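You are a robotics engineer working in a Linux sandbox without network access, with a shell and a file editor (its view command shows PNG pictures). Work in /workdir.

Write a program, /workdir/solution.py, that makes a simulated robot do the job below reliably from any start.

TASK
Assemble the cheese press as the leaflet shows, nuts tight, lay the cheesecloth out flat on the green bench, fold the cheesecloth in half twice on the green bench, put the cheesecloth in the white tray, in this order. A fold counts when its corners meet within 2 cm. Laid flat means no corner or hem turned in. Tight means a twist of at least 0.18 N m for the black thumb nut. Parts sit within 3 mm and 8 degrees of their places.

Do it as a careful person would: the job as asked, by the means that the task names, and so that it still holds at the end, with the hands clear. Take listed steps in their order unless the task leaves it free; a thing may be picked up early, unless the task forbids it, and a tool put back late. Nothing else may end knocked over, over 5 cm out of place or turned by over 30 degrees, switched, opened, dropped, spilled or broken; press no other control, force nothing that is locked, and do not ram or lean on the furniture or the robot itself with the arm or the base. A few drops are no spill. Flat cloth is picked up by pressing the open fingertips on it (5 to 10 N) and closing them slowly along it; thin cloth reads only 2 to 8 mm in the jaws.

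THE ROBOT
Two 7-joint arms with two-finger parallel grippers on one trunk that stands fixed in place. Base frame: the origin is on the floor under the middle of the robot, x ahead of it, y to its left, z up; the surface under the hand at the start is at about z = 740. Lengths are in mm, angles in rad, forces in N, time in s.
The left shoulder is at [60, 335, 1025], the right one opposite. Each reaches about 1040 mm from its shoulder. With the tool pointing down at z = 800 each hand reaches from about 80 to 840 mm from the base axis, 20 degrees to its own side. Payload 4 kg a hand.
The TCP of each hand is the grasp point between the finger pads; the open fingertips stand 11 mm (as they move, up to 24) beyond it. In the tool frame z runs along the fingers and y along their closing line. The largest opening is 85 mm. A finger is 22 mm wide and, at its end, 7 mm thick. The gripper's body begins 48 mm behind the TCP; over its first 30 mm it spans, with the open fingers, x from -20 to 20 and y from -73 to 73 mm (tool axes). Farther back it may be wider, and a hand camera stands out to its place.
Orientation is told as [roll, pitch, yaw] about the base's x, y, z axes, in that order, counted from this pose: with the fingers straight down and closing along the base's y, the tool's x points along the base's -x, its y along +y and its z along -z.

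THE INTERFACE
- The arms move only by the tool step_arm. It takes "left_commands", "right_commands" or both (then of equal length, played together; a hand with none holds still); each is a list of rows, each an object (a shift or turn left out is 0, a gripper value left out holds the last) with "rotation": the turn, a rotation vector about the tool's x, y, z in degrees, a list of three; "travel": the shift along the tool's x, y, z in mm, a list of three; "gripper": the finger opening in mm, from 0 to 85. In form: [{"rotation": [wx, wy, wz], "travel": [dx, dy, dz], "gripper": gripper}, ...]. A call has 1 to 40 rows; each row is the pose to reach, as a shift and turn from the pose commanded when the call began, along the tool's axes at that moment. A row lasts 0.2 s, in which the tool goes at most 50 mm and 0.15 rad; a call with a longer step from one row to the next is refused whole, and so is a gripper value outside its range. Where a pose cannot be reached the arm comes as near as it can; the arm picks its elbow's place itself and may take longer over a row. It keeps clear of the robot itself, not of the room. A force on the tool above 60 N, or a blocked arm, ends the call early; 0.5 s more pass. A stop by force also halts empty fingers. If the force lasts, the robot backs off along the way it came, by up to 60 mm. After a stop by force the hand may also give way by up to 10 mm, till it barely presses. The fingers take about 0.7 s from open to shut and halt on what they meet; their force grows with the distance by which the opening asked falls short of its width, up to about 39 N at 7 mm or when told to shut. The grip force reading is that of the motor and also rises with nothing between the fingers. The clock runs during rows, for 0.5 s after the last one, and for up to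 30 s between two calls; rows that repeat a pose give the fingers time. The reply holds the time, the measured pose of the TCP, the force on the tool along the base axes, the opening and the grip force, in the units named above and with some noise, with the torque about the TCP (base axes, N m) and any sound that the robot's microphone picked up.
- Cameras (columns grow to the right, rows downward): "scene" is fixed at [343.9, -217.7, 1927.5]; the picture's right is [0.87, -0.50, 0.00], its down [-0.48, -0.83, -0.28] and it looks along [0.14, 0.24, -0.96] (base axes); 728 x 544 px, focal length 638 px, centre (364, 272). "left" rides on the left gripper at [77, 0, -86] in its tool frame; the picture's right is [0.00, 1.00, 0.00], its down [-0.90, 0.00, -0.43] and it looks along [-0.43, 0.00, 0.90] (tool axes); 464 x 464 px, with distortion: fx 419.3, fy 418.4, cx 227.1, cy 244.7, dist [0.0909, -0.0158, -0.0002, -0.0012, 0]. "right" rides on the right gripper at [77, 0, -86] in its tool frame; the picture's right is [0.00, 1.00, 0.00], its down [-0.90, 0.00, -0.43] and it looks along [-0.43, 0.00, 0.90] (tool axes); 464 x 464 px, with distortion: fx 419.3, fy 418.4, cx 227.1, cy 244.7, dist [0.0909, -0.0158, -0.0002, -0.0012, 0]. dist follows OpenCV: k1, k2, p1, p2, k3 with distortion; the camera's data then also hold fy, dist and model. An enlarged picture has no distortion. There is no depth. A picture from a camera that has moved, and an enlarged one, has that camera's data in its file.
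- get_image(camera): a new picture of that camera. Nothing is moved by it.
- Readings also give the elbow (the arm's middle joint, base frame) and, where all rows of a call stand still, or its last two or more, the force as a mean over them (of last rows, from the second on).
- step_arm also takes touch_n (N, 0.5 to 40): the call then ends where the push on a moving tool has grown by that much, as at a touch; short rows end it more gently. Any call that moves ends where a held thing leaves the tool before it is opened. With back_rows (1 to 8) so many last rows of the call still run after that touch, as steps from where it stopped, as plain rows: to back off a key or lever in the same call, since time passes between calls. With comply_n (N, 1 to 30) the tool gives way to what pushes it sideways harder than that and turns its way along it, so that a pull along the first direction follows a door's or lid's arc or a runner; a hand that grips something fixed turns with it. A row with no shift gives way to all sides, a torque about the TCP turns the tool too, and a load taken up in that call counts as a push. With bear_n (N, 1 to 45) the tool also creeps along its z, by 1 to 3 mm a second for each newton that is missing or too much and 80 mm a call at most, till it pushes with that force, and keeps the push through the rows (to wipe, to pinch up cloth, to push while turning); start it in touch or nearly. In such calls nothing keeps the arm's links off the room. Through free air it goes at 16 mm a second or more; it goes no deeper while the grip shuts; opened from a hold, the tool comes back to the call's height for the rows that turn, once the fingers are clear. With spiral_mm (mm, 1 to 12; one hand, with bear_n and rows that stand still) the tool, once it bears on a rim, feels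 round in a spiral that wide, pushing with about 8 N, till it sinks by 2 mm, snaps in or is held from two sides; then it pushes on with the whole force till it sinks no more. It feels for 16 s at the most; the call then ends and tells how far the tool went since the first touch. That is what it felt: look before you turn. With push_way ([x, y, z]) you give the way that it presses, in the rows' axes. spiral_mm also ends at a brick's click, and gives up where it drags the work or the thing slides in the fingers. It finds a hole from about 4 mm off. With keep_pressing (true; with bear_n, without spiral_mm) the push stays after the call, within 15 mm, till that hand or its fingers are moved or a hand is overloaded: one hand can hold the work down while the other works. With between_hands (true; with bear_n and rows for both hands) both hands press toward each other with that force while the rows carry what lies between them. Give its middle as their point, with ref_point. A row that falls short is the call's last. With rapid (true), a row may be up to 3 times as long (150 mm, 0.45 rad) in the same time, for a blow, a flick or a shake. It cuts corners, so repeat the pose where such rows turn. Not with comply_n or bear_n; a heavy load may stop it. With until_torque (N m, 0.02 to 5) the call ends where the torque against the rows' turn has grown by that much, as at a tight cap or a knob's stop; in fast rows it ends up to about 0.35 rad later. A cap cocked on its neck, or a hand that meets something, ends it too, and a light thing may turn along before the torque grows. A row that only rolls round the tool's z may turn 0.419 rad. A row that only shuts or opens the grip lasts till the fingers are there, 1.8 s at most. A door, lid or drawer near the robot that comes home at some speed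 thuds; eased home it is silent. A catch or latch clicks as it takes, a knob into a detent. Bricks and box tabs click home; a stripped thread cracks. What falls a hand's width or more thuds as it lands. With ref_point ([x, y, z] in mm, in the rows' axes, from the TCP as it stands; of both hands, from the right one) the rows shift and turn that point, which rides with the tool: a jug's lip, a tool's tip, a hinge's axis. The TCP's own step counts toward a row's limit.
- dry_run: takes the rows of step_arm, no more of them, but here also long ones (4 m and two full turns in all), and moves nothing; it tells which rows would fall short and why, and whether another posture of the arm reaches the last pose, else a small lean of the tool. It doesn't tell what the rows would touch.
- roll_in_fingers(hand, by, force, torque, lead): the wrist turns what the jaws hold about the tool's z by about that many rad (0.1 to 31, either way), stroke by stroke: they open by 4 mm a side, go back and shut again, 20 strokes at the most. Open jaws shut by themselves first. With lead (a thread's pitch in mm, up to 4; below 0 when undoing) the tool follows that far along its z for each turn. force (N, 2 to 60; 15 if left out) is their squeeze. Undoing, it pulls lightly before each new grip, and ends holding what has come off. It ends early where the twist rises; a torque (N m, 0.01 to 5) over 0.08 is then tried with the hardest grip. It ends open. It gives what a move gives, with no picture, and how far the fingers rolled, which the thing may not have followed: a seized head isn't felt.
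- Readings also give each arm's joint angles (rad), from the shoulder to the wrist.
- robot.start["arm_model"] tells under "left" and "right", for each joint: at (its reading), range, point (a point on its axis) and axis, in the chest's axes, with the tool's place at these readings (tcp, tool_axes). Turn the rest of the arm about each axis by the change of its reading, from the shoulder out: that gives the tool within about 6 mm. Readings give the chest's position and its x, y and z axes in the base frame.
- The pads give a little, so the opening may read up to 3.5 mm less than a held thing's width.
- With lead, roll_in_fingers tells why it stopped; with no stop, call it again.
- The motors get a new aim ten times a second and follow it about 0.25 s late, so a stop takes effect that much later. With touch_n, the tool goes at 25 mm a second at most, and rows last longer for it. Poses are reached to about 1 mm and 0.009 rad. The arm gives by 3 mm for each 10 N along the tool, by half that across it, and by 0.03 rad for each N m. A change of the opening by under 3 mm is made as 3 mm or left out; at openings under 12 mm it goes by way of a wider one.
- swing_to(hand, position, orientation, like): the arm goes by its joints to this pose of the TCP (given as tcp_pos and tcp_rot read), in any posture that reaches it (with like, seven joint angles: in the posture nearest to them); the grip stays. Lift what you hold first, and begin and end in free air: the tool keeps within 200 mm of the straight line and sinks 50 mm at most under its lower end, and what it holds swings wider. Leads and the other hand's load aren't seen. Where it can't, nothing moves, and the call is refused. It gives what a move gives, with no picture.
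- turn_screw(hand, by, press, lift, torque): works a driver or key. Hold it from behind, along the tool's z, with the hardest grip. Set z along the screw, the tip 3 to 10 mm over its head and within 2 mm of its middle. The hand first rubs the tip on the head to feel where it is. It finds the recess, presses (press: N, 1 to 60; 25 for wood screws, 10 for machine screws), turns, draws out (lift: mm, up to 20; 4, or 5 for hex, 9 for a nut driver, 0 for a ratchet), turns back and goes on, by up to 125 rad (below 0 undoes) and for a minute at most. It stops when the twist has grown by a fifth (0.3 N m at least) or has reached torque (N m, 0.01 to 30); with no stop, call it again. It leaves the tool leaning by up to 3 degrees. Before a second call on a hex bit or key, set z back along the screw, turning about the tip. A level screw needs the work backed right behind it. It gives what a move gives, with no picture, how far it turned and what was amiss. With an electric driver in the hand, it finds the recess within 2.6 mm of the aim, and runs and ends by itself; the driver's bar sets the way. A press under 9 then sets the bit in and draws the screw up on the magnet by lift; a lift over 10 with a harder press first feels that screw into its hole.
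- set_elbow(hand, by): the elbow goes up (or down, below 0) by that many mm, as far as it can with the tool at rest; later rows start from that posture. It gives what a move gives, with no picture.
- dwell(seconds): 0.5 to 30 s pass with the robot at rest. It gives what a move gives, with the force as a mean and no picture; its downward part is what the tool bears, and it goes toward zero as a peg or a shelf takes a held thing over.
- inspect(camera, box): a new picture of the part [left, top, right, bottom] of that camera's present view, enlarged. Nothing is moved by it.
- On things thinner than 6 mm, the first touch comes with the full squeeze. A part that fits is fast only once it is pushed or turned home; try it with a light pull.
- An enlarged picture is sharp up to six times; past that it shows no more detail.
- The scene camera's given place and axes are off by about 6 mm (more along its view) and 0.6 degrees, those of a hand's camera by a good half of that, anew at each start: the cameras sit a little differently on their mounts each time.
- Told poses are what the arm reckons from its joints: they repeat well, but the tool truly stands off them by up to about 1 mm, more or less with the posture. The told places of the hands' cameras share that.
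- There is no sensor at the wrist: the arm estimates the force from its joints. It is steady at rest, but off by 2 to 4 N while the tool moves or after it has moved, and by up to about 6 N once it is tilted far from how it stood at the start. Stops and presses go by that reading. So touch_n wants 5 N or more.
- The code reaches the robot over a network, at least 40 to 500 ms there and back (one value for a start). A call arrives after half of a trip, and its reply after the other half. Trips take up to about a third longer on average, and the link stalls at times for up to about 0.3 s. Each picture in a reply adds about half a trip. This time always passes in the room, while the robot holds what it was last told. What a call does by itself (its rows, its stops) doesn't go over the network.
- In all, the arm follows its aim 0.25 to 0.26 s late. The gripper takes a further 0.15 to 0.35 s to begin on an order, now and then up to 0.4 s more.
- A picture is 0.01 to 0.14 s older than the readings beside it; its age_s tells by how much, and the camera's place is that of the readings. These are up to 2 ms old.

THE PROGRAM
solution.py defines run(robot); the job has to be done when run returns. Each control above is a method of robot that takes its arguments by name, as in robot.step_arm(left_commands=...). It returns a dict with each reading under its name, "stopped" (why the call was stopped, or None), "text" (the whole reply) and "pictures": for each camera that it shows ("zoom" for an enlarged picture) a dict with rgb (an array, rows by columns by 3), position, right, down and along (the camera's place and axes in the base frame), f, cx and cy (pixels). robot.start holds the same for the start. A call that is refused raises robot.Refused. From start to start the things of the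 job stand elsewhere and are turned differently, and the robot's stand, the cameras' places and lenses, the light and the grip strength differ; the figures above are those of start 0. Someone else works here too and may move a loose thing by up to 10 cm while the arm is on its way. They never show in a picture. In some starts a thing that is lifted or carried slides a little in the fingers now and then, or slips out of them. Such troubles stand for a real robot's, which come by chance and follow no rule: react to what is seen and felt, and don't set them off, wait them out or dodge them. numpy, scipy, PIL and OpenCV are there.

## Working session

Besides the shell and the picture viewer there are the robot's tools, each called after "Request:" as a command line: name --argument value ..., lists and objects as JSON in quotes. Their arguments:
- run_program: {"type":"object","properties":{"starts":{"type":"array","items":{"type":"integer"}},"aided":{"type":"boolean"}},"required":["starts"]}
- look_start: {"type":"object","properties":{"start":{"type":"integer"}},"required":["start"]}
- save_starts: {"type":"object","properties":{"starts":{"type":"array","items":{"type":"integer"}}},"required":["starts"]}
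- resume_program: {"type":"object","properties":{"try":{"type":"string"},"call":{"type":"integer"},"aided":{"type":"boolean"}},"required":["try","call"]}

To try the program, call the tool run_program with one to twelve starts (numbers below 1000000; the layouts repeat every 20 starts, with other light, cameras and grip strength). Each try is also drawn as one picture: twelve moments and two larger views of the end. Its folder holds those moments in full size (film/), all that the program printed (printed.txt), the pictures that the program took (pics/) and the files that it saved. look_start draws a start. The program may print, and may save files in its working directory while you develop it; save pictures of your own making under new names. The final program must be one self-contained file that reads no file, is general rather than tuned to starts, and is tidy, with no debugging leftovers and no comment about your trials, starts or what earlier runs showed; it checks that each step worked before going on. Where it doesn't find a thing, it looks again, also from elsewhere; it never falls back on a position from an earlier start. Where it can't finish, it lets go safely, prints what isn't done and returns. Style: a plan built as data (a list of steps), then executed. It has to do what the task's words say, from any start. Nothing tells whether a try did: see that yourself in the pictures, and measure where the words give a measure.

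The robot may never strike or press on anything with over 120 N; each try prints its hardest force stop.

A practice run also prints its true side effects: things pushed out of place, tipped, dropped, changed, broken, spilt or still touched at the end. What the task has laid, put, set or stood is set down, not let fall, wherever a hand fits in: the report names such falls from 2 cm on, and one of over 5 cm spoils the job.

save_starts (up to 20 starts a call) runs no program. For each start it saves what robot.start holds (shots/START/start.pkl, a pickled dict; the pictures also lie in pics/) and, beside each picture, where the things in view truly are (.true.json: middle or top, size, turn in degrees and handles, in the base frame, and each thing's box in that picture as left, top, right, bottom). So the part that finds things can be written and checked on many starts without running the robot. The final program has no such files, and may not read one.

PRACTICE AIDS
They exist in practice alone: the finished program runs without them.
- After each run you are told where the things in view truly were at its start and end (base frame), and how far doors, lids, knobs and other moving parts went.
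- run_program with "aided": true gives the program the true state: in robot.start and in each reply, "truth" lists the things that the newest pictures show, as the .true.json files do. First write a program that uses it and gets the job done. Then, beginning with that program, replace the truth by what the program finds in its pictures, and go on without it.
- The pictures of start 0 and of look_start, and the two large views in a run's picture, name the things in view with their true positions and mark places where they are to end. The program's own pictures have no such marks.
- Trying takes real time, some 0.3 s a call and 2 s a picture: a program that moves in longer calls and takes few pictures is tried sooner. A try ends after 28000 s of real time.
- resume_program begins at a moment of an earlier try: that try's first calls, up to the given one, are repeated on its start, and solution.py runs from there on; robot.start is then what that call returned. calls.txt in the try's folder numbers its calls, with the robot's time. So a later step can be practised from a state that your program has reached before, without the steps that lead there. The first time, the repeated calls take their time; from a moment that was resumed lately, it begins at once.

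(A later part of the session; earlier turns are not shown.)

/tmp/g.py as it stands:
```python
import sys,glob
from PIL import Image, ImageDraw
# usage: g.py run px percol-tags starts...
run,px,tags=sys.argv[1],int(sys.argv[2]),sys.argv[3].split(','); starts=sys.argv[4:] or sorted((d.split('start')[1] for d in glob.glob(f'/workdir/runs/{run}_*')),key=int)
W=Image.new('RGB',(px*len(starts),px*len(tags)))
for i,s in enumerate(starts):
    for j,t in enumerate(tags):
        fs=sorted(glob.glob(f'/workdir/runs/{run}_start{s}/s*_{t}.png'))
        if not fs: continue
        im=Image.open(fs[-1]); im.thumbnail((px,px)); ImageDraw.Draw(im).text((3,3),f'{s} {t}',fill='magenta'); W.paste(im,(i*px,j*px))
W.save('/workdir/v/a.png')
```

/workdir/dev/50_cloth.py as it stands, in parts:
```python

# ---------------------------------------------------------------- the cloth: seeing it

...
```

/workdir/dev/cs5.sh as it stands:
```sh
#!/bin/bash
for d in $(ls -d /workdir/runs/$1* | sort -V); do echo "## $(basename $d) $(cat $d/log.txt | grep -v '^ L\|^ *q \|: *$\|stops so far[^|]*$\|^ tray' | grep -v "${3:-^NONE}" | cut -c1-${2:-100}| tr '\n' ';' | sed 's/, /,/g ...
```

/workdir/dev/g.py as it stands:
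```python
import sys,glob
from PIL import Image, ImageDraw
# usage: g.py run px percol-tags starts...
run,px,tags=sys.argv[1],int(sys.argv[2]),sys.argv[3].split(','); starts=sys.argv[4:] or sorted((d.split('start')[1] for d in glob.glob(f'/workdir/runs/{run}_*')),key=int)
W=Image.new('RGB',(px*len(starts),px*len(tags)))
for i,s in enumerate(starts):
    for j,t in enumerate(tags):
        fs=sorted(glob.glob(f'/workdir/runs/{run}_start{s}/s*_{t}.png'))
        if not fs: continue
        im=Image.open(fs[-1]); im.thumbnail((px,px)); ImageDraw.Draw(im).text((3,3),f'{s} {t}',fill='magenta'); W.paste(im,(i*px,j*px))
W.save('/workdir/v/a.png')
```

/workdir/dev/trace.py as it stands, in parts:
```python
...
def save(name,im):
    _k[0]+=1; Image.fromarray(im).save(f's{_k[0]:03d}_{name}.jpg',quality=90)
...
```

Request:
run_program --starts '[205,219,18,19,22,26,73,21,23,24,27,28]' --aided true

```text
start 205: the program ran to its end; ended at 720 s after 231 calls; force stops 0; side effects: none; picture: runs/074_start205/film.png
truly, at the start (base frame, mm): cheese press base middle [585.0, 391.0, 810.0], turned 58.0 degrees; cheese hoop middle [376.0, 476.0, 775.0], turned -125.0 degrees; wooden follower middle [365.0, 340.0, 784.0], turned -63.0 degrees; press bar middle [250.0, 421.0, 755.0], turned 87.0 degrees; black thumb nut middle [412.0, 258.0, 757.0], turned -5.0 degrees; black thumb nut middle [280.0, 274.0, 758.0], turned 130.0 degrees; cheesecloth middle [446.0, 37.0, 751.0], its own corners [[536.0, -100.0, 741.0], [606.0, 76.0, 741.0], [325.0, 157.0, 741.0], [305.0, -64.0, 741.0]], 57% lying open; green bench top [613.0, -70.0, 740.0], turned -90.0 degrees; cloth tray top [532.0, -245.0, 744.0], turned -118.0 degrees; white tray middle [532.0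, -245.0, 755.0], turned -118.0 degrees; press parts board middle [359.0, 368.0, 748.0], turned -90.0 degrees
truly, at the end (base frame, mm): cheese press base middle [585.0, 391.0, 810.0], turned 58.0 degrees; cheese hoop middle [586.0, 390.0, 789.0], turned -88.0 degrees; wooden follower middle [586.0, 390.0, 804.0], turned -5.0 degrees; press bar middle [586.0, 391.0, 848.0], turned 59.0 degrees; black thumb nut middle [548.0, 329.0, 865.0], turned -102.0 degrees; black thumb nut middle [623.0, 452.0, 865.0], turned -138.0 degrees; cheesecloth middle [446.0, 37.0, 751.0], its own corners [[536.0, -100.0, 741.0], [606.0, 76.0, 741.0], [325.0, 157.0, 741.0], [305.0, -64.0, 741.0]], 57% lying open; green bench top [613.0, -70.0, 740.0], turned -90.0 degrees; cloth tray top [509.0, -286.0, 744.0], turned -118.0 degrees; brown shorts middle [610.0, -533.0, 772.0], its own corners (two of the hem, then the upper outer ends) [[568.0, -495.0, 741.0], [588.0, -599.0, 741.0], [617.0, -611.0, 763.0], [524.0, -501.0, 741.0]], the middle of its top edge [625.0, -613.0, 790.0], 21% lying open; press parts board middle [359.0, 368.0, 748.0], turned -90.0 degrees; white tray middle [509.0, -286.0, 755.0], turned -118.0 degrees

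start 219: the program ran to its end; ended at 752 s after 247 calls; force stops 0; side effects: cloth tray was pushed out of place; picture: runs/074_start219/film.png
truly, at the start (base frame, mm): cheese press base middle [690.0, 213.0, 810.0], turned 25.0 degrees; cheese hoop middle [481.0, 359.0, 775.0], turned -89.0 degrees; wooden follower middle [469.0, 251.0, 784.0], turned 112.0 degrees; press bar middle [372.0, 306.0, 766.0], turned -89.0 degrees; black thumb nut middle [353.0, 156.0, 757.0], turned 155.0 degrees; black thumb nut middle [523.0, 130.0, 750.0], turned -138.0 degrees; cheesecloth middle [558.0, -65.0, 751.0], its own corners [[703.0, -155.0, 741.0], [705.0, 4.0, 741.0], [414.0, 25.0, 741.0], [436.0, -189.0, 741.0]], 57% lying open; green bench top [713.0, -170.0, 740.0], turned -90.0 degrees; cloth tray top [576.0, -362.0, 744.0], turned -113.0 degrees; press parts board middle [443.0, 273.0, 748.0], turned -89.0 degrees; white tray middle [576.0, -362.0, 755.0], turned -113.0 degrees
truly, at the end (base frame, mm): cheese press base middle [691.0, 213.0, 810.0], turned 55.0 degrees; cheese hoop middle [691.0, 213.0, 789.0], turned -34.0 degrees; wooden follower middle [690.0, 213.0, 804.0], turned 178.0 degrees; press bar middle [692.0, 213.0, 848.0], turned 55.0 degrees; black thumb nut middle [649.0, 154.0, 865.0], turned 65.0 degrees; black thumb nut middle [732.0, 272.0, 865.0], turned 38.0 degrees; cheesecloth middle [558.0, -65.0, 751.0], its own corners [[703.0, -155.0, 741.0], [705.0, 4.0, 741.0], [414.0, 25.0, 741.0], [436.0, -189.0, 741.0]], 57% lying open; green bench top [713.0, -170.0, 740.0], turned -90.0 degrees; cloth tray top [554.0, -413.0, 744.0], turned -112.0 degrees; white tray middle [554.0, -413.0, 755.0], turned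 -112.0 degrees; brown shorts middle [708.0, -640.0, 772.0], its own corners (two of the hem, then the upper outer ends) [[667.0, -608.0, 741.0], [688.0, -700.0, 741.0], [718.0, -713.0, 761.0], [621.0, -629.0, 741.0]], the middle of its top edge [728.0, -716.0, 790.0], 21% lying open; press parts board middle [444.0, 273.0, 748.0], turned -88.0 degrees

start 18: the program ran to its end; ended at 631 s after 252 calls; force stops 0; side effects: none; picture: runs/074_start18/film.png
truly, at the start (base frame, mm): cheese press base middle [626.0, 271.0, 810.0], turned -68.0 degrees; cheese hoop middle [423.0, 442.0, 775.0], turned 85.0 degrees; wooden follower middle [430.0, 326.0, 784.0], turned 25.0 degrees; press bar middle [314.0, 368.0, 766.0], turned -87.0 degrees; black thumb nut middle [294.0, 229.0, 757.0], turned -166.0 degrees; black thumb nut middle [478.0, 220.0, 757.0], turned -41.0 degrees; cheesecloth middle [527.0, 39.0, 749.0], its own corners [[652.0, -75.0, 741.0], [677.0, 108.0, 741.0], [388.0, 136.0, 741.0], [402.0, -82.0, 741.0]], 59% lying open; green bench top [663.0, -120.0, 740.0], turned -90.0 degrees; cloth tray top [518.0, -263.0, 744.0], turned -105.0 degrees; white tray middle [518.0, -263.0, 755.0], turned -105.0 degrees; press parts board middle [386.0, 336.0, 748.0], turned -87.0 degrees
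truly, at the end (base frame, mm): cheese press base middle [626.0, 271.0, 810.0], turned -68.0 degrees; cheese hoop middle [423.0, 442.0, 775.0], turned 85.0 degrees; wooden follower middle [430.0, 326.0, 784.0], turned 25.0 degrees; press bar middle [314.0, 368.0, 766.0], turned -87.0 degrees; black thumb nut middle [294.0, 229.0, 757.0], turned -166.0 degrees; black thumb nut middle [478.0, 220.0, 757.0], turned -41.0 degrees; cheesecloth middle [504.0, -271.0, 748.0], its own corners [[605.0, -219.0, 745.0], [579.0, -228.0, 748.0], [582.0, -203.0, 758.0], [592.0, -202.0, 745.0]], 27% lying open; green bench top [663.0, -120.0, 740.0], turned -90.0 degrees; cloth tray top [516.0, -265.0, 744.0], turned -104.0 degrees; brown shorts middle [661.0, -582.0, 772.0], its own corners (two of the hem, then the upper outer ends) [[618.0, -543.0, 741.0], [638.0, -649.0, 741.0], [666.0, -660.0, 763.0], [575.0, -550.0, 741.0]], the middle of its top edge [675.0, -662.0, 791.0], 21% lying open; press parts board middle [386.0, 336.0, 748.0], turned -87.0 degrees

start 19: the program ran to its end; ended at 425 s after 160 calls; force stops 0; side effects: none; picture: runs/074_start19/film.png
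truly, at the start (base frame, mm): cheese press base middle [690.0, 213.0, 810.0], turned 25.0 degrees; cheese hoop middle [481.0, 359.0, 775.0], turned -89.0 degrees; wooden follower middle [469.0, 251.0, 784.0], turned 112.0 degrees; press bar middle [372.0, 307.0, 766.0], turned -89.0 degrees; black thumb nut middle [353.0, 156.0, 757.0], turned 155.0 degrees; black thumb nut middle [523.0, 130.0, 750.0], turned -137.0 degrees; cheesecloth middle [559.0, -65.0, 751.0], its own corners [[703.0, -154.0, 741.0], [705.0, 4.0, 741.0], [414.0, 25.0, 741.0], [436.0, -189.0, 741.0]], 57% lying open; green bench top [713.0, -170.0, 740.0], turned -90.0 degrees; cloth tray top [576.0, -362.0, 744.0], turned -113.0 degrees; press parts board middle [443.0, 273.0, 748.0], turned -89.0 degrees; white tray middle [576.0, -362.0, 755.0], turned -113.0 degrees
truly, at the end (base frame, mm): cheese press base middle [690.0, 213.0, 810.0], turned 25.0 degrees; cheese hoop middle [481.0, 359.0, 775.0], turned -89.0 degrees; wooden follower middle [469.0, 251.0, 784.0], turned 112.0 degrees; press bar middle [372.0, 307.0, 766.0], turned -89.0 degrees; black thumb nut middle [353.0, 156.0, 757.0], turned 155.0 degrees; black thumb nut middle [523.0, 130.0, 750.0], turned -137.0 degrees; cheesecloth middle [570.0, -353.0, 747.0], its own corners [[673.0, -311.0, 745.0], [660.0, -302.0, 751.0], [661.0, -301.0, 750.0], [667.0, -305.0, 745.0]], 28% lying open; green bench top [713.0, -170.0, 740.0], turned -90.0 degrees; cloth tray top [575.0, -363.0, 744.0], turned -112.0 degrees; brown shorts middle [709.0, -637.0, 772.0], its own corners (two of the hem, then the upper outer ends) [[668.0, -604.0, 741.0], [688.0, -699.0, 741.0], [718.0, -712.0, 762.0], [621.0, -621.0, 741.0]], the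 middle of its top edge [727.0, -714.0, 790.0], 21% lying open; white tray middle [575.0, -363.0, 755.0], turned -112.0 degrees; press parts board middle [443.0, 273.0, 748.0], turned -89.0 degrees

start 22: the program ran to its end; ended at 476 s after 179 calls; force stops 0; side effects: none; picture: runs/074_start22/film.png
truly, at the start (base frame, mm): cheese press base middle [597.0, 275.0, 810.0], turned -96.0 degrees; cheese hoop middle [385.0, 418.0, 775.0], turned 34.0 degrees; wooden follower middle [393.0, 289.0, 784.0], turned -93.0 degrees; press bar middle [286.0, 355.0, 766.0], turned -93.0 degrees; black thumb nut middle [317.0, 185.0, 757.0], turned 146.0 degrees; black thumb nut middle [443.0, 214.0, 757.0], turned 1.0 degrees; cheesecloth middle [451.0, 38.0, 749.0], its own corners [[574.0, -84.0, 741.0], [598.0, 100.0, 741.0], [307.0, 129.0, 741.0], [328.0, -90.0, 741.0]], 57% lying open; green bench top [613.0, -120.0, 740.0], turned -90.0 degrees; cloth tray top [566.0, -282.0, 744.0], turned -106.0 degrees; press parts board middle [354.0, 316.0, 748.0], turned -93.0 degrees; white tray middle [566.0, -282.0, 755.0], turned -106.0 degrees
truly, at the end (base frame, mm): cheese press base middle [597.0, 275.0, 810.0], turned -96.0 degrees; cheese hoop middle [385.0, 418.0, 775.0], turned 34.0 degrees; wooden follower middle [393.0, 289.0, 784.0], turned -93.0 degrees; press bar middle [286.0, 355.0, 766.0], turned -93.0 degrees; black thumb nut middle [317.0, 185.0, 757.0], turned 146.0 degrees; black thumb nut middle [443.0, 214.0, 757.0], turned 1.0 degrees; cheesecloth middle [395.0, 37.0, 744.0], its own corners [[461.0, -118.0, 742.0], [492.0, 185.0, 741.0], [425.0, 176.0, 742.0], [464.0, -113.0, 742.0]], 46% lying open;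 green bench top [613.0, -120.0, 740.0], turned -90.0 degrees; cloth tray top [563.0, -284.0, 744.0], turned -105.0 degrees; brown shorts middle [611.0, -582.0, 772.0], its own corners (two of the hem, then the upper outer ends) [[568.0, -543.0, 741.0], [588.0, -649.0, 741.0], [616.0, -661.0, 763.0], [525.0, -550.0, 741.0]], the middle of its top edge [625.0, -662.0, 791.0], 21% lying open; press parts board middle [354.0, 316.0, 748.0], turned -93.0 degrees

start 26: the program ran to its end; ended at 426 s after 186 calls; force stops 2, the hardest at 60 N; side effects: none; picture: runs/074_start26/film.png
truly, at the start (base frame, mm): cheese press base middle [635.0, 329.0, 810.0], turned 163.0 degrees; cheese hoop middle [440.0, 410.0, 775.0], turned -90.0 degrees; wooden follower middle [440.0, 300.0, 784.0], turned -90.0 degrees; press bar middle [292.0, 408.0, 755.0], turned 90.0 degrees; black thumb nut middle [341.0, 179.0, 750.0], turned -99.0 degrees; black thumb nut middle [363.0, 243.0, 757.0], turned -157.0 degrees; cheesecloth middle [522.0, -5.0, 749.0], its own corners [[639.0, -109.0, 741.0], [669.0, 60.0, 741.0], [385.0, 95.0, 741.0], [389.0, -127.0, 741.0]], 57% lying open; green bench top [663.0, -120.0, 740.0], turned -90.0 degrees; cloth tray top [576.0, -262.0, 744.0], turned -93.0 degrees; white tray middle [576.0, -262.0, 755.0], turned -93.0 degrees; press parts board middle [400.0, 325.0, 748.0], turned -90.0 degrees
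truly, at the end (base frame, mm): cheese press base middle [635.0, 329.0, 810.0], turned 163.0 degrees; cheese hoop middle [440.0, 410.0, 775.0], turned -90.0 degrees; wooden follower middle [440.0, 300.0, 784.0], turned -90.0 degrees; press bar middle [292.0, 408.0, 755.0], turned 90.0 degrees; black thumb nut middle [341.0, 179.0, 750.0], turned -99.0 degrees; black thumb nut middle [363.0, 243.0, 757.0], turned -157.0 degrees; cheesecloth middle [465.0, -22.0, 744.0], its own corners [[530.0, 59.0, 742.0], [540.0, 50.0, 741.0], [520.0, 64.0, 755.0], [519.0, 66.0, 748.0]], 25% lying open; green bench top [663.0, -120.0, 740.0], turned -90.0 degrees; white tray middle [577.0, -223.0, 755.0], turned -102.0 degrees; press parts board middle [400.0, 325.0, 748.0], turned -90.0 degrees

start 73: the program ran to its end; ended at 317 s after 128 calls; force stops 0; side effects: none; picture: runs/074_start73/film.png
truly, at the start (base frame, mm): cheese press base middle [640.0, 304.0, 810.0], turned -148.0 degrees; cheese hoop middle [421.0, 391.0, 775.0], turned 24.0 degrees; wooden follower middle [395.0, 248.0, 784.0], turned 89.0 degrees; press bar middle [312.0, 312.0, 766.0], turned -88.0 degrees; black thumb nut middle [290.0, 170.0, 757.0], turned 18.0 degrees; black thumb nut middle [415.0, 147.0, 757.0], turned 173.0 degrees; cheesecloth middle [509.0, -70.0, 751.0], its own corners [[639.0, -145.0, 741.0], [651.0, 20.0, 741.0], [358.0, 10.0, 741.0], [401.0, -207.0, 741.0]], 59% lying open; green bench top [663.0, -170.0, 740.0], turned -90.0 degrees; cloth tray top [595.0, -349.0, 744.0], turned -102.0 degrees; press parts board middle [383.0, 280.0, 748.0], turned -88.0 degrees; white tray middle [595.0, -349.0, 755.0], turned -102.0 degrees
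truly, at the end (base frame, mm): cheese press base middle [640.0, 304.0, 810.0], turned -148.0 degrees; cheese hoop middle [421.0, 391.0, 775.0], turned 24.0 degrees; wooden follower middle [395.0, 248.0, 784.0], turned 89.0 degrees; press bar middle [312.0, 312.0, 766.0], turned -88.0 degrees; black thumb nut middle [290.0, 170.0, 757.0], turned 18.0 degrees; black thumb nut middle [415.0, 140.0, 755.0], turned 176.0 degrees; cheesecloth middle [598.0, -345.0, 747.0], its own corners [[695.0, -291.0, 745.0], [683.0, -283.0, 751.0], [679.0, -283.0, 750.0], [689.0, -287.0, 745.0]], 27% lying open; green bench top [663.0, -170.0, 740.0], turned -90.0 degrees; cloth tray top [595.0, -349.0, 744.0], turned -102.0 degrees; brown shorts middle [661.0, -632.0, 772.0], its own corners (two of the hem, then the upper outer ends) [[618.0, -593.0, 741.0], [638.0, -699.0, 741.0], [666.0, -710.0, 763.0], [575.0, -600.0, 741.0]], the middle of its top edge [675.0, -712.0, 791.0], 21% lying open; white tray middle [595.0, -349.0, 755.0], turned -102.0 degrees; press parts board middle [383.0, 280.0, 748.0], turned -88.0 degrees

start 21: the program ran to its end; ended at 426 s after 163 calls; force stops 0; side effects: none; picture: runs/074_start21/film.png
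truly, at the start (base frame, mm): cheese press base middle [638.0, 226.0, 810.0], turned -113.0 degrees; cheese hoop middle [452.0, 393.0, 775.0], turned -155.0 degrees; wooden follower middle [431.0, 252.0, 784.0], turned -91.0 degrees; press bar middle [323.0, 341.0, 765.0], turned -119.0 degrees; black thumb nut middle [369.0, 179.0, 757.0], turned 23.0 degrees; black thumb nut middle [480.0, 176.0, 757.0], turned -160.0 degrees; cheesecloth middle [454.0, -79.0, 750.0], its own corners [[569.0, -177.0, 741.0], [595.0, -12.0, 741.0], [317.0, 18.0, 741.0], [318.0, -195.0, 741.0]], 56% lying open; green bench top [663.0, -170.0, 740.0], turned -90.0 degrees; cloth tray top [523.0, -358.0, 744.0], turned -74.0 degrees; press parts board middle [392.0, 278.0, 748.0], turned -91.0 degrees; white tray middle [523.0, -358.0, 755.0], turned -74.0 degrees
truly, at the end (base frame, mm): cheese press base middle [638.0, 226.0, 810.0], turned -113.0 degrees; cheese hoop middle [452.0, 393.0, 775.0], turned -155.0 degrees; wooden follower middle [431.0, 252.0, 784.0], turned -91.0 degrees; press bar middle [323.0, 341.0, 765.0], turned -119.0 degrees; black thumb nut middle [369.0, 179.0, 757.0], turned 23.0 degrees; black thumb nut middle [480.0, 176.0, 757.0], turned -160.0 degrees; cheesecloth middle [512.0, -326.0, 748.0], its own corners [[556.0, -222.0, 745.0], [578.0, -256.0, 745.0], [538.0, -224.0, 756.0], [546.0, -219.0, 749.0]], 28% lying open; green bench top [663.0, -170.0, 740.0], turned -90.0 degrees; cloth tray top [520.0, -347.0, 744.0], turned -73.0 degrees; brown shorts middle [661.0, -632.0, 772.0], its own corners (two of the hem, then the upper outer ends) [[618.0, -593.0, 741.0], [638.0, -700.0, 741.0], [666.0, -711.0, 763.0], [575.0, -600.0, 741.0]],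 the middle of its top edge [674.0, -712.0, 791.0], 21% lying open; white tray middle [520.0, -347.0, 755.0], turned -73.0 degrees; press parts board middle [392.0, 278.0, 748.0], turned -91.0 degrees

start 23: the program ran to its end; ended at 300 s after 114 calls; force stops 0; side effects: none; picture: runs/074_start23/film.png
truly, at the start (base frame, mm): cheese press base middle [660.0, 356.0, 810.0], turned 41.0 degrees; cheese hoop middle [461.0, 489.0, 774.0], turned -166.0 degrees; wooden follower middle [446.0, 358.0, 784.0], turned -77.0 degrees; press bar middle [324.0, 395.0, 766.0], turned -87.0 degrees; black thumb nut middle [386.0, 221.0, 753.0], turned 114.0 degrees; black thumb nut middle [453.0, 243.0, 757.0], turned -112.0 degrees; cheesecloth middle [492.0, 28.0, 748.0], its own corners [[625.0, -88.0, 741.0], [639.0, 96.0, 741.0], [346.0, 119.0, 741.0], [368.0, -100.0, 741.0]], 59% lying open; green bench top [663.0, -70.0, 740.0], turned -90.0 degrees; cloth tray top [585.0, -265.0, 744.0], turned -82.0 degrees; press parts board middle [396.0, 364.0, 748.0], turned -87.0 degrees; white tray middle [585.0, -265.0, 755.0], turned -82.0 degrees
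truly, at the end (base frame, mm): cheese press base middle [660.0, 356.0, 810.0], turned 41.0 degrees; cheese hoop middle [461.0, 489.0, 774.0], turned -166.0 degrees; wooden follower middle [446.0, 358.0, 784.0], turned -77.0 degrees; press bar middle [324.0, 395.0, 766.0], turned -87.0 degrees; black thumb nut middle [386.0, 221.0, 753.0], turned 114.0 degrees; black thumb nut middle [453.0, 243.0, 757.0], turned -112.0 degrees; cheesecloth middle [475.0, 46.0, 743.0], its own corners [[549.0, -98.0, 742.0], [568.0, 174.0, 744.0], [566.0, 177.0, 745.0], [548.0, -100.0, 742.0]], 47% lying open; green bench top [663.0, -70.0, 740.0], turned -90.0 degrees; cloth tray top [585.0, -265.0, 744.0], turned -82.0 degrees; brown shorts middle [661.0, -532.0, 772.0], its own corners (two of the hem, then the upper outer ends) [[618.0, -493.0, 741.0], [638.0, -600.0, 741.0], [666.0, -611.0, 763.0], [575.0, -500.0, 741.0]], the middle of its top edge [674.0, -612.0, 791.0], 21% lying open; press parts board middle [396.0, 364.0, 748.0], turned -87.0 degrees

start 24: the program ran to its end; ended at 362 s after 128 calls; force stops 0; side effects: none; picture: runs/074_start24/film.png
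truly, at the start (base frame, mm): cheese press base middle [595.0, 347.0, 810.0], turned 71.0 degrees; cheese hoop middle [392.0, 456.0, 775.0], turned -137.0 degrees; wooden follower middle [355.0, 326.0, 784.0], turned 59.0 degrees; press bar middle [272.0, 364.0, 766.0], turned -92.0 degrees; black thumb nut middle [427.0, 194.0, 757.0], turned -164.0 degrees; black thumb nut middle [244.0, 205.0, 757.0], turned 128.0 degrees; cheesecloth middle [427.0, -9.0, 749.0], its own corners [[565.0, -77.0, 741.0], [561.0, 83.0, 741.0], [267.0, 54.0, 741.0], [328.0, -158.0, 741.0]], 58% lying open; green bench top [613.0, -120.0, 740.0], turned -90.0 degrees; cloth tray top [564.0, -308.0, 744.0], turned -107.0 degrees; press parts board middle [341.0, 327.0, 748.0], turned -92.0 degrees; white tray middle [564.0, -308.0, 755.0], turned -107.0 degrees
truly, at the end (base frame, mm): cheese press base middle [595.0, 347.0, 810.0], turned 71.0 degrees; cheese hoop middle [392.0, 456.0, 775.0], turned -137.0 degrees; wooden follower middle [355.0, 326.0, 784.0], turned 59.0 degrees; press bar middle [272.0, 364.0, 766.0], turned -92.0 degrees; black thumb nut middle [427.0, 194.0, 757.0], turned -164.0 degrees; black thumb nut middle [244.0, 205.0, 757.0], turned 128.0 degrees; cheesecloth middle [556.0, -281.0, 749.0], its own corners [[676.0, -235.0, 745.0], [667.0, -277.0, 745.0], [529.0, -176.0, 771.0], [525.0, -171.0, 777.0]], 34% lying open; green bench top [613.0, -120.0, 740.0], turned -90.0 degrees; cloth tray top [564.0, -308.0, 744.0], turned -107.0 degrees; brown shorts middle [611.0, -582.0, 772.0], its own corners (two of the hem, then the upper outer ends) [[568.0, -543.0, 741.0], [588.0, -649.0, 741.0], [616.0, -661.0, 763.0], [525.0, -550.0, 741.0]], the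 middle of its top edge [625.0, -662.0, 791.0], 21% lying open; press parts board middle [341.0, 327.0, 748.0], turned -92.0 degrees; white tray middle [564.0, -308.0, 755.0], turned -107.0 degrees

start 27: the program ran to its end; ended at 397 s after 163 calls; force stops 0; side effects: none; picture: runs/074_start27/film.png
truly, at the start (base frame, mm): cheese press base middle [595.0, 396.0, 810.0], turned -108.0 degrees; cheese hoop middle [421.0, 423.0, 775.0], turned -99.0 degrees; wooden follower middle [403.0, 315.0, 784.0], turned -99.0 degrees; press bar middle [304.0, 392.0, 766.0], turned -99.0 degrees; black thumb nut middle [275.0, 232.0, 757.0], turned -114.0 degrees; black thumb nut middle [350.0, 242.0, 757.0], turned -99.0 degrees; cheesecloth middle [403.0, 36.0, 749.0], its own corners [[534.0, -72.0, 741.0], [548.0, 107.0, 741.0], [256.0, 120.0, 741.0], [285.0, -97.0, 741.0]], 57% lying open; green bench top [613.0, -70.0, 740.0], turned -90.0 degrees; cloth tray top [479.0, -266.0, 744.0], turned -94.0 degrees; press parts board middle [368.0, 346.0, 748.0], turned -99.0 degrees; white tray middle [479.0, -266.0, 755.0], turned -94.0 degrees
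truly, at the end (base frame, mm): cheese press base middle [595.0, 396.0, 810.0], turned -108.0 degrees; cheese hoop middle [421.0, 423.0, 775.0], turned -99.0 degrees; wooden follower middle [403.0, 315.0, 784.0], turned -99.0 degrees; press bar middle [304.0, 392.0, 766.0], turned -99.0 degrees; black thumb nut middle [275.0, 232.0, 757.0], turned -114.0 degrees; black thumb nut middle [350.0, 242.0, 757.0], turned -99.0 degrees; cheesecloth middle [474.0, -253.0, 747.0], its own corners [[553.0, -174.0, 745.0], [544.0, -186.0, 747.0], [539.0, -170.0, 754.0], [549.0, -169.0, 747.0]], 26% lying open; green bench top [613.0, -70.0, 740.0], turned -90.0 degrees; cloth tray top [481.0, -261.0, 744.0], turned -96.0 degrees; brown shorts middle [610.0, -533.0, 772.0], its own corners (two of the hem, then the upper outer ends) [[568.0, -494.0, 741.0], [588.0, -600.0, 741.0], [616.0, -611.0, 763.0], [524.0, -502.0, 741.0]], the middle of its top edge [625.0, -613.0, 791.0], 21% lying open; press parts board middle [368.0, 346.0, 748.0], turned -99.0 degrees

start 28: the program ran to its end; ended at 358 s after 143 calls; force stops 0; side effects: none; picture: runs/074_start28/film.png
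truly, at the start (base frame, mm): cheese press base middle [740.0, 286.0, 810.0], turned -23.0 degrees; cheese hoop middle [543.0, 405.0, 775.0], turned 86.0 degrees; wooden follower middle [540.0, 263.0, 784.0], turned -92.0 degrees; press bar middle [467.0, 310.0, 762.0], turned -91.0 degrees; black thumb nut middle [409.0, 295.0, 757.0], turned -133.0 degrees; black thumb nut middle [411.0, 220.0, 757.0], turned -156.0 degrees; cheesecloth middle [646.0, -13.0, 748.0], its own corners [[751.0, -153.0, 741.0], [801.0, 35.0, 741.0], [515.0, 97.0, 741.0], [509.0, -127.0, 741.0]], 58% lying open; green bench top [763.0, -170.0, 740.0], turned -90.0 degrees; cloth tray top [673.0, -319.0, 744.0], turned -78.0 degrees; press parts board middle [501.0, 289.0, 748.0], turned -92.0 degrees; white tray middle [673.0, -319.0, 755.0], turned -78.0 degrees
truly, at the end (base frame, mm): cheese press base middle [740.0, 286.0, 810.0], turned -23.0 degrees; cheese hoop middle [543.0, 405.0, 775.0], turned 86.0 degrees; wooden follower middle [540.0, 263.0, 784.0], turned -92.0 degrees; press bar middle [467.0, 310.0, 762.0], turned -91.0 degrees; black thumb nut middle [409.0, 295.0, 757.0], turned -133.0 degrees; black thumb nut middle [411.0, 220.0, 757.0], turned -156.0 degrees; cheesecloth middle [663.0, -305.0, 747.0], its own corners [[725.0, -215.0, 745.0], [711.0, -211.0, 751.0], [711.0, -214.0, 750.0], [720.0, -212.0, 749.0]], 27% lying open; green bench top [763.0, -170.0, 740.0], turned -90.0 degrees; cloth tray top [673.0, -319.0, 744.0], turned -78.0 degrees; brown shorts middle [761.0, -632.0, 772.0], its own corners (two of the hem, then the upper outer ends) [[718.0, -593.0, 741.0], [738.0, -700.0, 741.0], [766.0, -711.0, 763.0], [675.0, -600.0, 741.0]], the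 middle of its top edge [774.0, -712.0, 791.0], 21% lying open; press parts board middle [501.0, 289.0, 748.0], turned -92.0 degrees
```

```bash
cd /workdir; dev/cs5.sh 074 120 '^F0\|^ g \|^start the\|^put the [fb]\|^stand\|^find\|^bring\|roll_in' | sed 's/; /;/g; s/the cloth //g' | cut -c1-1250; python3 dev/g.py 074 190 zF0,zF1,hang,zF2,zT 18 19 21 22 23 24 26 27 28 73 >/dev/null 2>&1; grep -h roll_in runs/074_start205/log.txt | tail -3 | cut -c1-260
```

```text
## 074_start18  pull r [304,304] [429,422];F1 [152,316] miss [-7,-20,0] [62,-21,-9] gap [21,0];fold in half: the corners do not meet;pull r [312,308] [435,432];pull l [308,306] [426,443];F1 [156,319] miss [4,-10,0] [8,-9,-2] gap [0,12];far right;F 27/29 x [-1,-3,-11,-10] y [9,-4,-16,-9];G 25/26 x [-3,-5,-10,-10] y [17,1,-7,-3];A 25/26 x [-3,-2,-12,-10] y [13,3,-10,-6];E 22/23 x [-3,-3,-12,-10] y [7,1,-12,-6];F2 [155,161] SPREAD 22/24 x [10,3,-10,-3] y [-4,-4,5,3] z [1,4,9,1];T [154,158] SPREAD 29/31 x [16,-7,-9,0] y [-3,-17,8,11] z [5,8,18,5];Done: the press is assembled and the folded cloth lies in the tray.;
## 074_start19  pull r [304,299] [426,409];pull l [304,302] [420,439];F1 [155,315] miss [5,-2,1] [-1,-3,0] gap [0,0];far left;G 14/16 x [2,-5,-4,-5] y [16,3,4,6];A 16/17 x [3,-2,-5,-2] y [16,1,2,7];E 11/12 x [1,-1,-5,-2] y [9,2,0,4];F 14/15 x [2,-2,-6,-2] y [8,-3,-4,0];F2 [160,156] SPREAD 14/15 x [7,-3,-4,0] y [-4,0,4,0] z [1,7,7,1];T [161,156] SPREAD 16/17 x [9,-6,-5,2] y [-4,1,2,0] z [5,11,10,5];Done: the press is assembled and the folded cloth lies in the tray.;
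## 074_start21  pull r [304,301] [425,423];pull l [307,306] [429,442];pull r [305,305] [444,430];F1 [149,314] miss [-7,-1,0] [1,-6,-1] gap [9,0];far left;E 31/33 x [-5,14,-9,-11] y [-6,13,-8,-3];F 38/39 x [-6,18,-10,-10] y [-7,15,-11,-8];#125 step_arm: left hand out of reach,: row 16 (row 16: the arm would meet the other ;G 36/38 x [-20,0,-26,-26] y [-1,14,-11,-7];A 41/42 x [2,24,-7,-5] y [14,27,1,6];F2 [151,158] SPREAD 40/41 x [1,16,-11,-7] y [1,-19,10,8] z [1,1,12,5];T [149,164] SPREAD 51/52 x [4,15,-14,-5] y [7,-32,11,13] z [5,5,16,9];Done: the press is assembled and the folded cloth lies in the tray.;
## 074_start22  pull r [305,305] [427,424];F1 [148,308] miss [-6,1,1] [7,-9,-4] gap [0,13];fold in half: the corners do not meet;pull r [142,283] [305,306];pull l [147,285] [298,335];pull r [144,288] [327,317];lay out flat: does not lie flat;TIME CAP;TIME CAP;Not done: lay out flat;fold in half;fold in half again;put the tray back in its place;;
## 074_start23  pull r [308,307] [433,424];F1 [156,317] miss [-2,-2,1] [4,-2,0] gap [0,0];MISS ['left'];#93 step_arm: stopped in row 5 (left hand): the held thing left the tool;MISS ['left'];#99 step_arm: stopped in row 4 (left hand): the held thing left the tool;MISS ['left'];fold in half again: the left hand does not hold the cloth;fold in half again: the first fold has come apart;Not done: fold in half again;put the tray back in its place;put in the tray;
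## 074_start24  pull r [307,308] [432,425];F1 [155,317] miss [1,-3,0] [3,-6,-2] gap [0,0];far left;A 160/160 x [-3,12,-42,-25] y [1,12,-139,-114];E 177/177 x [-4,13,-32,-22] y [-7,15,-156,-143];F 162/162 x [-4,28,-32,-24] y [-6,-2,-153,-144];G 164/165 x [-4,18,-38,-27] y [4,9,-146,-135];F2 [170,158] SPREAD 166/166 x [71,78,-80,-69] y [-6,-28,22,11] z [1,1,12,0];T [163,165] SPREAD 177/180 x [79,81,-78,-83] y [0,-43,20,24] z [5,5,31,37];Done: the press is assembled and the folded cloth lies in the tray.;
## 074_start26  MISS ['right'];pull r [310,310] [434,432];F1 [152,317] miss [31,-17,0] [4,-4,0] gap [0,7];far left;F 23/28 x [4,14,0,0] y [1,10,-7,-5];G 20/22 x [0,10,-1,-3] y [7,13,0,-1];A 24/27 x [6,16,1,-2] y [11,14,-2,-1];E 28/30 x [3,16,-1,-3] y [6,15,-4,-4];F2 [158,163] SPREAD 28/29 x [3,12,-7,-8] y [0,-12,5,7] z [2,1,15,9];#143 step_arm: stops so far: 1,the hardest at 60 N | stopped in row 3 (right hand): the force on the tool passed its ;MISS ['right'];#151 step_arm: stops so far: 1,the hardest at 60 N | stopped in row 3 (right hand): the held thing left the tool;MISS ['right'];MISS ['right'];put in the tray: the right hand does not hold the cloth;#168 step_arm: stops so far: 2,the hardest at 60 N | stopped in row 3 (right hand): the force on the tool passed its ;MISS ['right'];#177 step_arm: stops so far: 2,the hardest at 60 N | stopped in row 4 (right hand): the held thing left the tool;MISS ['right'];#181 step_arm: stops so far: 2,the hardest at 60 N | stopped in row 4 (right hand): the held thing left the tool;MISS ['right'];put in the tray: the right hand does not hold the cloth;Not done: put in the tray;
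## 074_start27  pull r [306,302] [423,426];pull l [306,305] [423,439];pull r [304,304] [441,428];F1 [153,311] miss [2,5,1] [0,-2,0] gap [0,0];far right;G 12/13 x [5,3,-1,3] y [18,9,8,15];A 14/15 x [4,2,-3,-1] y [17,7,6,14];E 7/9 x [5,4,0,-1] y [11,10,7,11];F 12/14 x [5,4,-1,0] y [15,7,5,13];F2 [157,156] SPREAD 11/13 x [5,-2,-5,2] y [-3,-2,3,2] z [1,6,7,3];T [156,154] SPREAD 18/18 x [7,-3,-7,3] y [1,-11,5,6] z [5,7,14,7];Done: the press is assembled and the folded cloth lies in the tray.;
## 074_start28  pull r [304,303] [430,418];pull l [306,305] [424,438];pull r [304,305] [442,427];#83 step_arm: stops so far: 1 | stopped in row 16 (left hand): the arm was blocked (arm near the other arm);F1 [155,312] miss [2,3,0] [6,-1,0] gap [0,0];far left;A 17/18 x [7,-2,-4,-2] y [16,6,2,11];E 12/13 x [3,-2,-4,-1] y [9,6,-1,9];F 15/16 x [3,-2,-5,-1] y [11,4,-2,11];G 14/16 x [4,-4,-3,-2] y [17,6,4,12];F2 [161,155] SPREAD 13/14 x [6,-4,-5,3] y [-5,3,2,1] z [1,7,6,5];T [160,155] SPREAD 15/16 x [7,-5,-6,3] y [-4,3,1,0] z [5,11,10,9];Done: the press is assembled and the folded cloth lies in the tray.;
## 074_start73  pull r [306,306] [431,421];F1 [156,318] miss [0,-2,1] [8,-5,-2] gap [0,10];far left;E 18/20 x [3,-4,-7,-9] y [0,-5,-14,-8];F 15/17 x [2,-2,-7,-2] y [-4,-5,-15,-5];G 17/18 x [-2,-6,-10,-7] y [3,-4,-12,-4];A 16/18 x [-2,-5,-8,-5] y [4,-3,-11,-1];F2 [160,159] SPREAD 17/18 x [7,0,-8,2] y [-4,0,4,0] z [1,7,8,1];T [163,157] SPREAD 18/19 x [9,-4,-8,3] y [-3,2,1,0] z [5,11,10,5];Done: the press is assembled and the folded cloth lies in the tray.;
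## 074_start205 let go 190;nut -72.0 15.0 False 332;nut 72.0 15.0 False 406;nut -72.0 30.0 False 479;nut 72.0 30.0 False 553;nut -72.0 36.0 False 585;nut 72.0 36.0 False 620;nut -72.0 38.9 True 646;nut 72.0 36.0 True 670;tighten the nu 676;make room for 708;look 720;Done: the press is assembled and the folded cloth lies in the tray.;
## 074_start219  #73 step_arm: heard: thud | stopped in row 13 (left hand): the held thing left the tool;let go 145;nut -72.0 15.0 False 358;nut 72.0 15.0 False 432;nut -72.0 30.0 False 505;nut 72.0 30.0 False 580;nut -72.0 36.0 False 613;nut 72.0 36.0 False 647;nut -72.0 38.9 True 677;nut 72.0 36.5 True 700;tighten the nu 708;make room for 741;look 752;Done: the press is assembled and the folded cloth lies in the tray.;
  #190 roll_in_fingers: fingers rolled: 6.021 | strokes: 3
  #196 roll_in_fingers: fingers rolled: 2.862 | strokes: 3 | stopped: the twist at the wrist rose to the torque asked for
  #204 roll_in_fingers: fingers rolled: 0.017 | strokes: 2 | stopped: the twist at the wrist rose to the torque asked for
```

View /workdir/v/a.png

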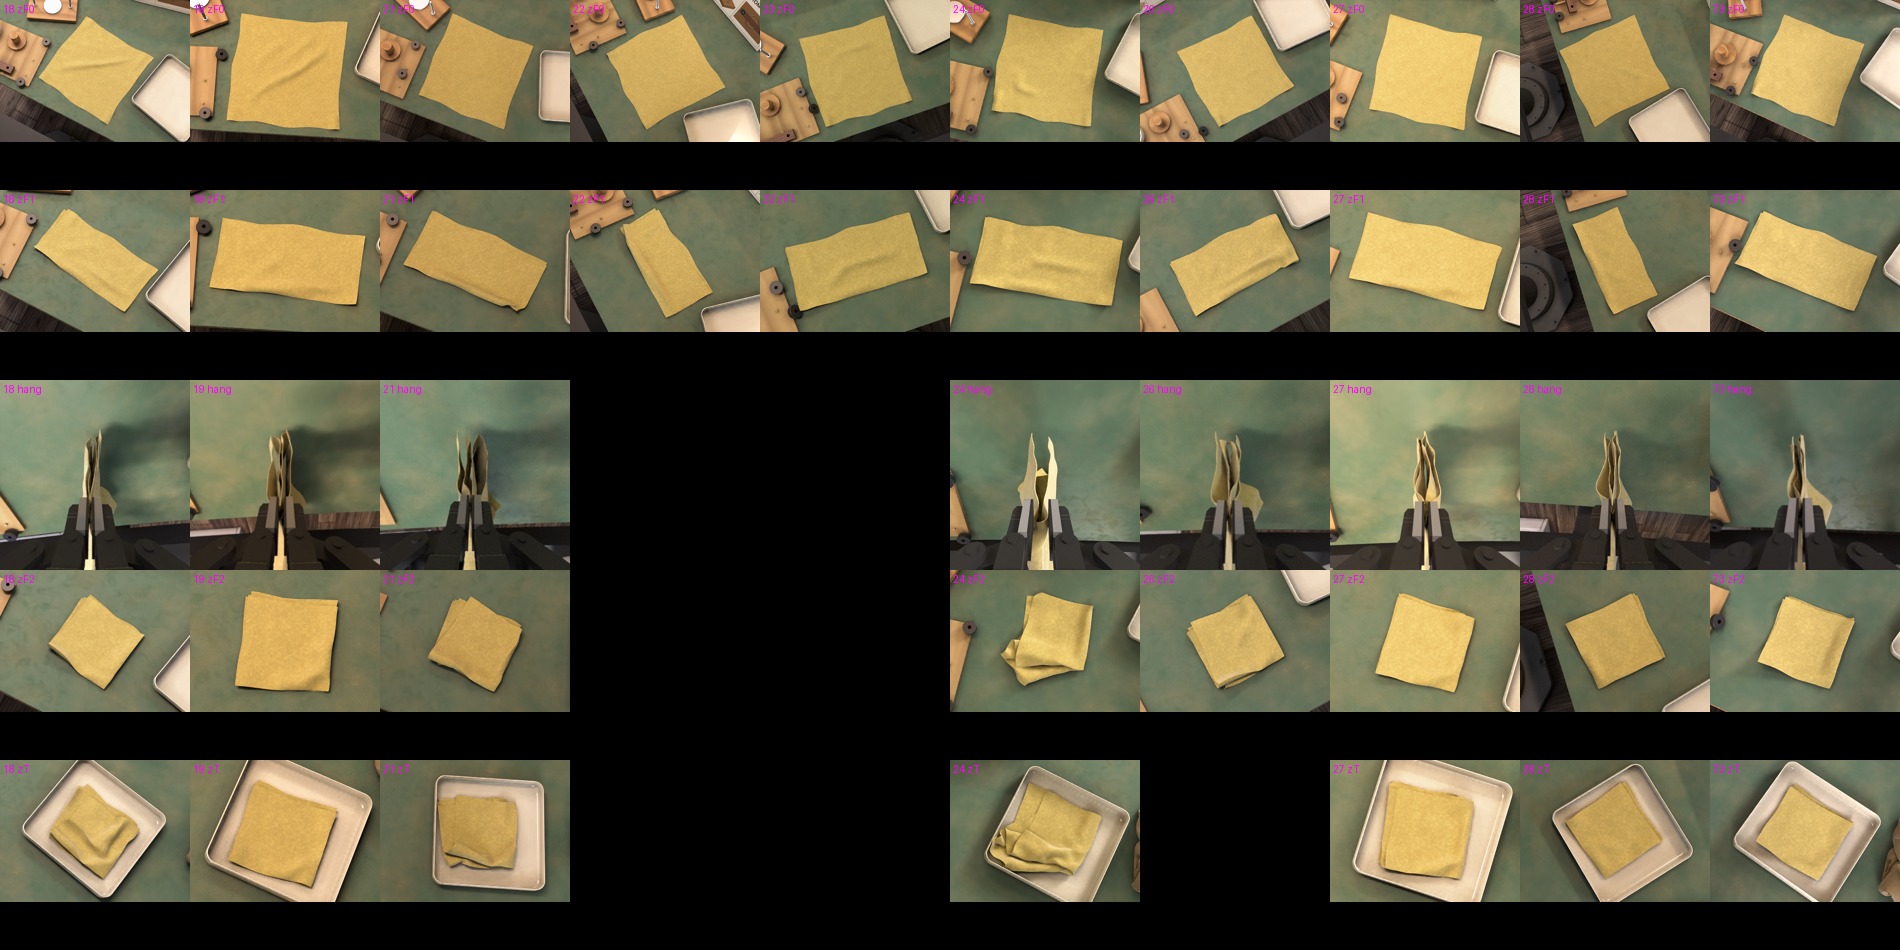

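```bash
cd /workdir && for s in 18 19 21 22 23 24 26 27 28 73; do echo "$s $(grep '^F0\|^ g \|^ L' runs/074_start$s/log.txt | sed 's/, /,/g; s/^ //' | tr '\n' ';' | cut -c1-330)"; done; python3 - <<'E'
import glob
from PIL import Image, ImageDraw
fs=[]
for s in (23,24,21,26,22,18,19,27):
    fs.append(sorted(glob.glob(f'runs/074_start{s}/s*_zF1.png'))[0 if s!=18 else -1])
W=Image.new('RGB',(4*490,2*370))
for i,f in enumerate(fs):
    im=Image.open(f); im.thumbnail((490,370)); ImageDraw.Draw(im).text((3,3),f[9:],fill='magenta'); W.paste(im,(i%4*490,i//4*370))
W.save('v/a.png')
E
```

```text
18 L [420,40] 0 -5;L [480,5] -8 15;g 1.9 3.2;F0 [308,308] K [157,-156] [156,157] [-162,146] [-155,-163] 0.99;g 3.8 1.9;g 1.9 1.9;L [475,5] -8 15;g 1.9 1.9;L [475,5] -8 15;g 1.9 3.5;F0 [310,309] K [166,-163] [156,155] [-162,153] [-152,-162] 1.0;g 1.9 1.9;g 1.9 1.9;g 4.8 3.2;g 1.9 3.2;g 7.0;
19 L [480,-50] 0 5;L [485,-65] 0 20;g 5.3 2.0;F0 [307,307] K [167,-160] [158,156] [-159,154] [-149,-160] 0.99;g 5.3 2.5;g 2.0 2.0;g 3.9 5.3;g 3.6 2.5;g 7.6;
21 L [430,-35] 0 10;L [475,-55] 0 16;g 2.1 1.5;F0 [305,304] K [157,-160] [161,156] [-158,148] [-154,-167] 1.0;g 2.1 2.5;g 2.1 2.5;g 2.5 2.9;g 2.5 2.9;g 4.0;
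22 L [505,20] 0 -10;L [500,-10] 0 16;g 2.0 2.3;F0 [308,308] K [155,-153] [154,161] [-162,149] [-158,-159] 0.99;g 2.0 2.0;g 2.0 2.0;L [500,-10] 0 16;g 2.3 2.6;L [500,-10] 0 16;g 3.3 7.3;
23 L [465,45] 0 18;L [465,45] 0 18;g 1.6 2.0;F0 [311,312] K [162,-160] [166,152] [-154,147] [-151,-163] 1.0;g 2.0 2.0;g 2.0 2.0;g 2.0 0.0;
24 L [480,20] 4 18;L [480,20] 4 18;g 2.4 2.4;F0 [310,310] K [160,-161] [160,152] [-157,145] [-151,-164] 1.0;g 2.0 2.0;g 2.0 2.0;g 11.6 4.1;g 11.2 3.6;g 2.7;
26 L [480,5] 8 5;L [480,-25] 0 20;g 2.0 2.3;F0 [314,313] K [161,-159] [164,153] [-154,145] [-149,-166] 0.99;g 2.0 2.0;g 2.0 2.0;g 4.0 4.3;g 4.0 2.0;g 0.0;g 0.0;
27 L [480,30] 0 10;L [480,0] 0 25;g 2.4 1.6;F0 [304,303] K [163,-155] [165,155] [-153,147] [-147,-166] 0.98;g 1.9 1.9;g 1.9 1.9;g 5.7 1.9;g 2.4 1.9;g 10.5;
28 L [540,-25] 8 15;L [540,-25] 8 15;g 2.1 2.1;F0 [308,307] K [162,-158] [165,154] [-155,150] [-151,-166] 1.0;g 2.1 1.6;g 2.1 1.6;g 3.2 3.2;g 3.2 3.2;g 3.2;
73 L [470,-30] 4 18;L [470,-30] 4 18;g 3.2 2.0;F0 [313,311] K [159,-156] [156,158] [-159,144] [-153,-159] 0.99;g 2.0 2.0;g 2.0 2.0;g 6.8 4.5;g 2.8 2.5;g 3.5;
```

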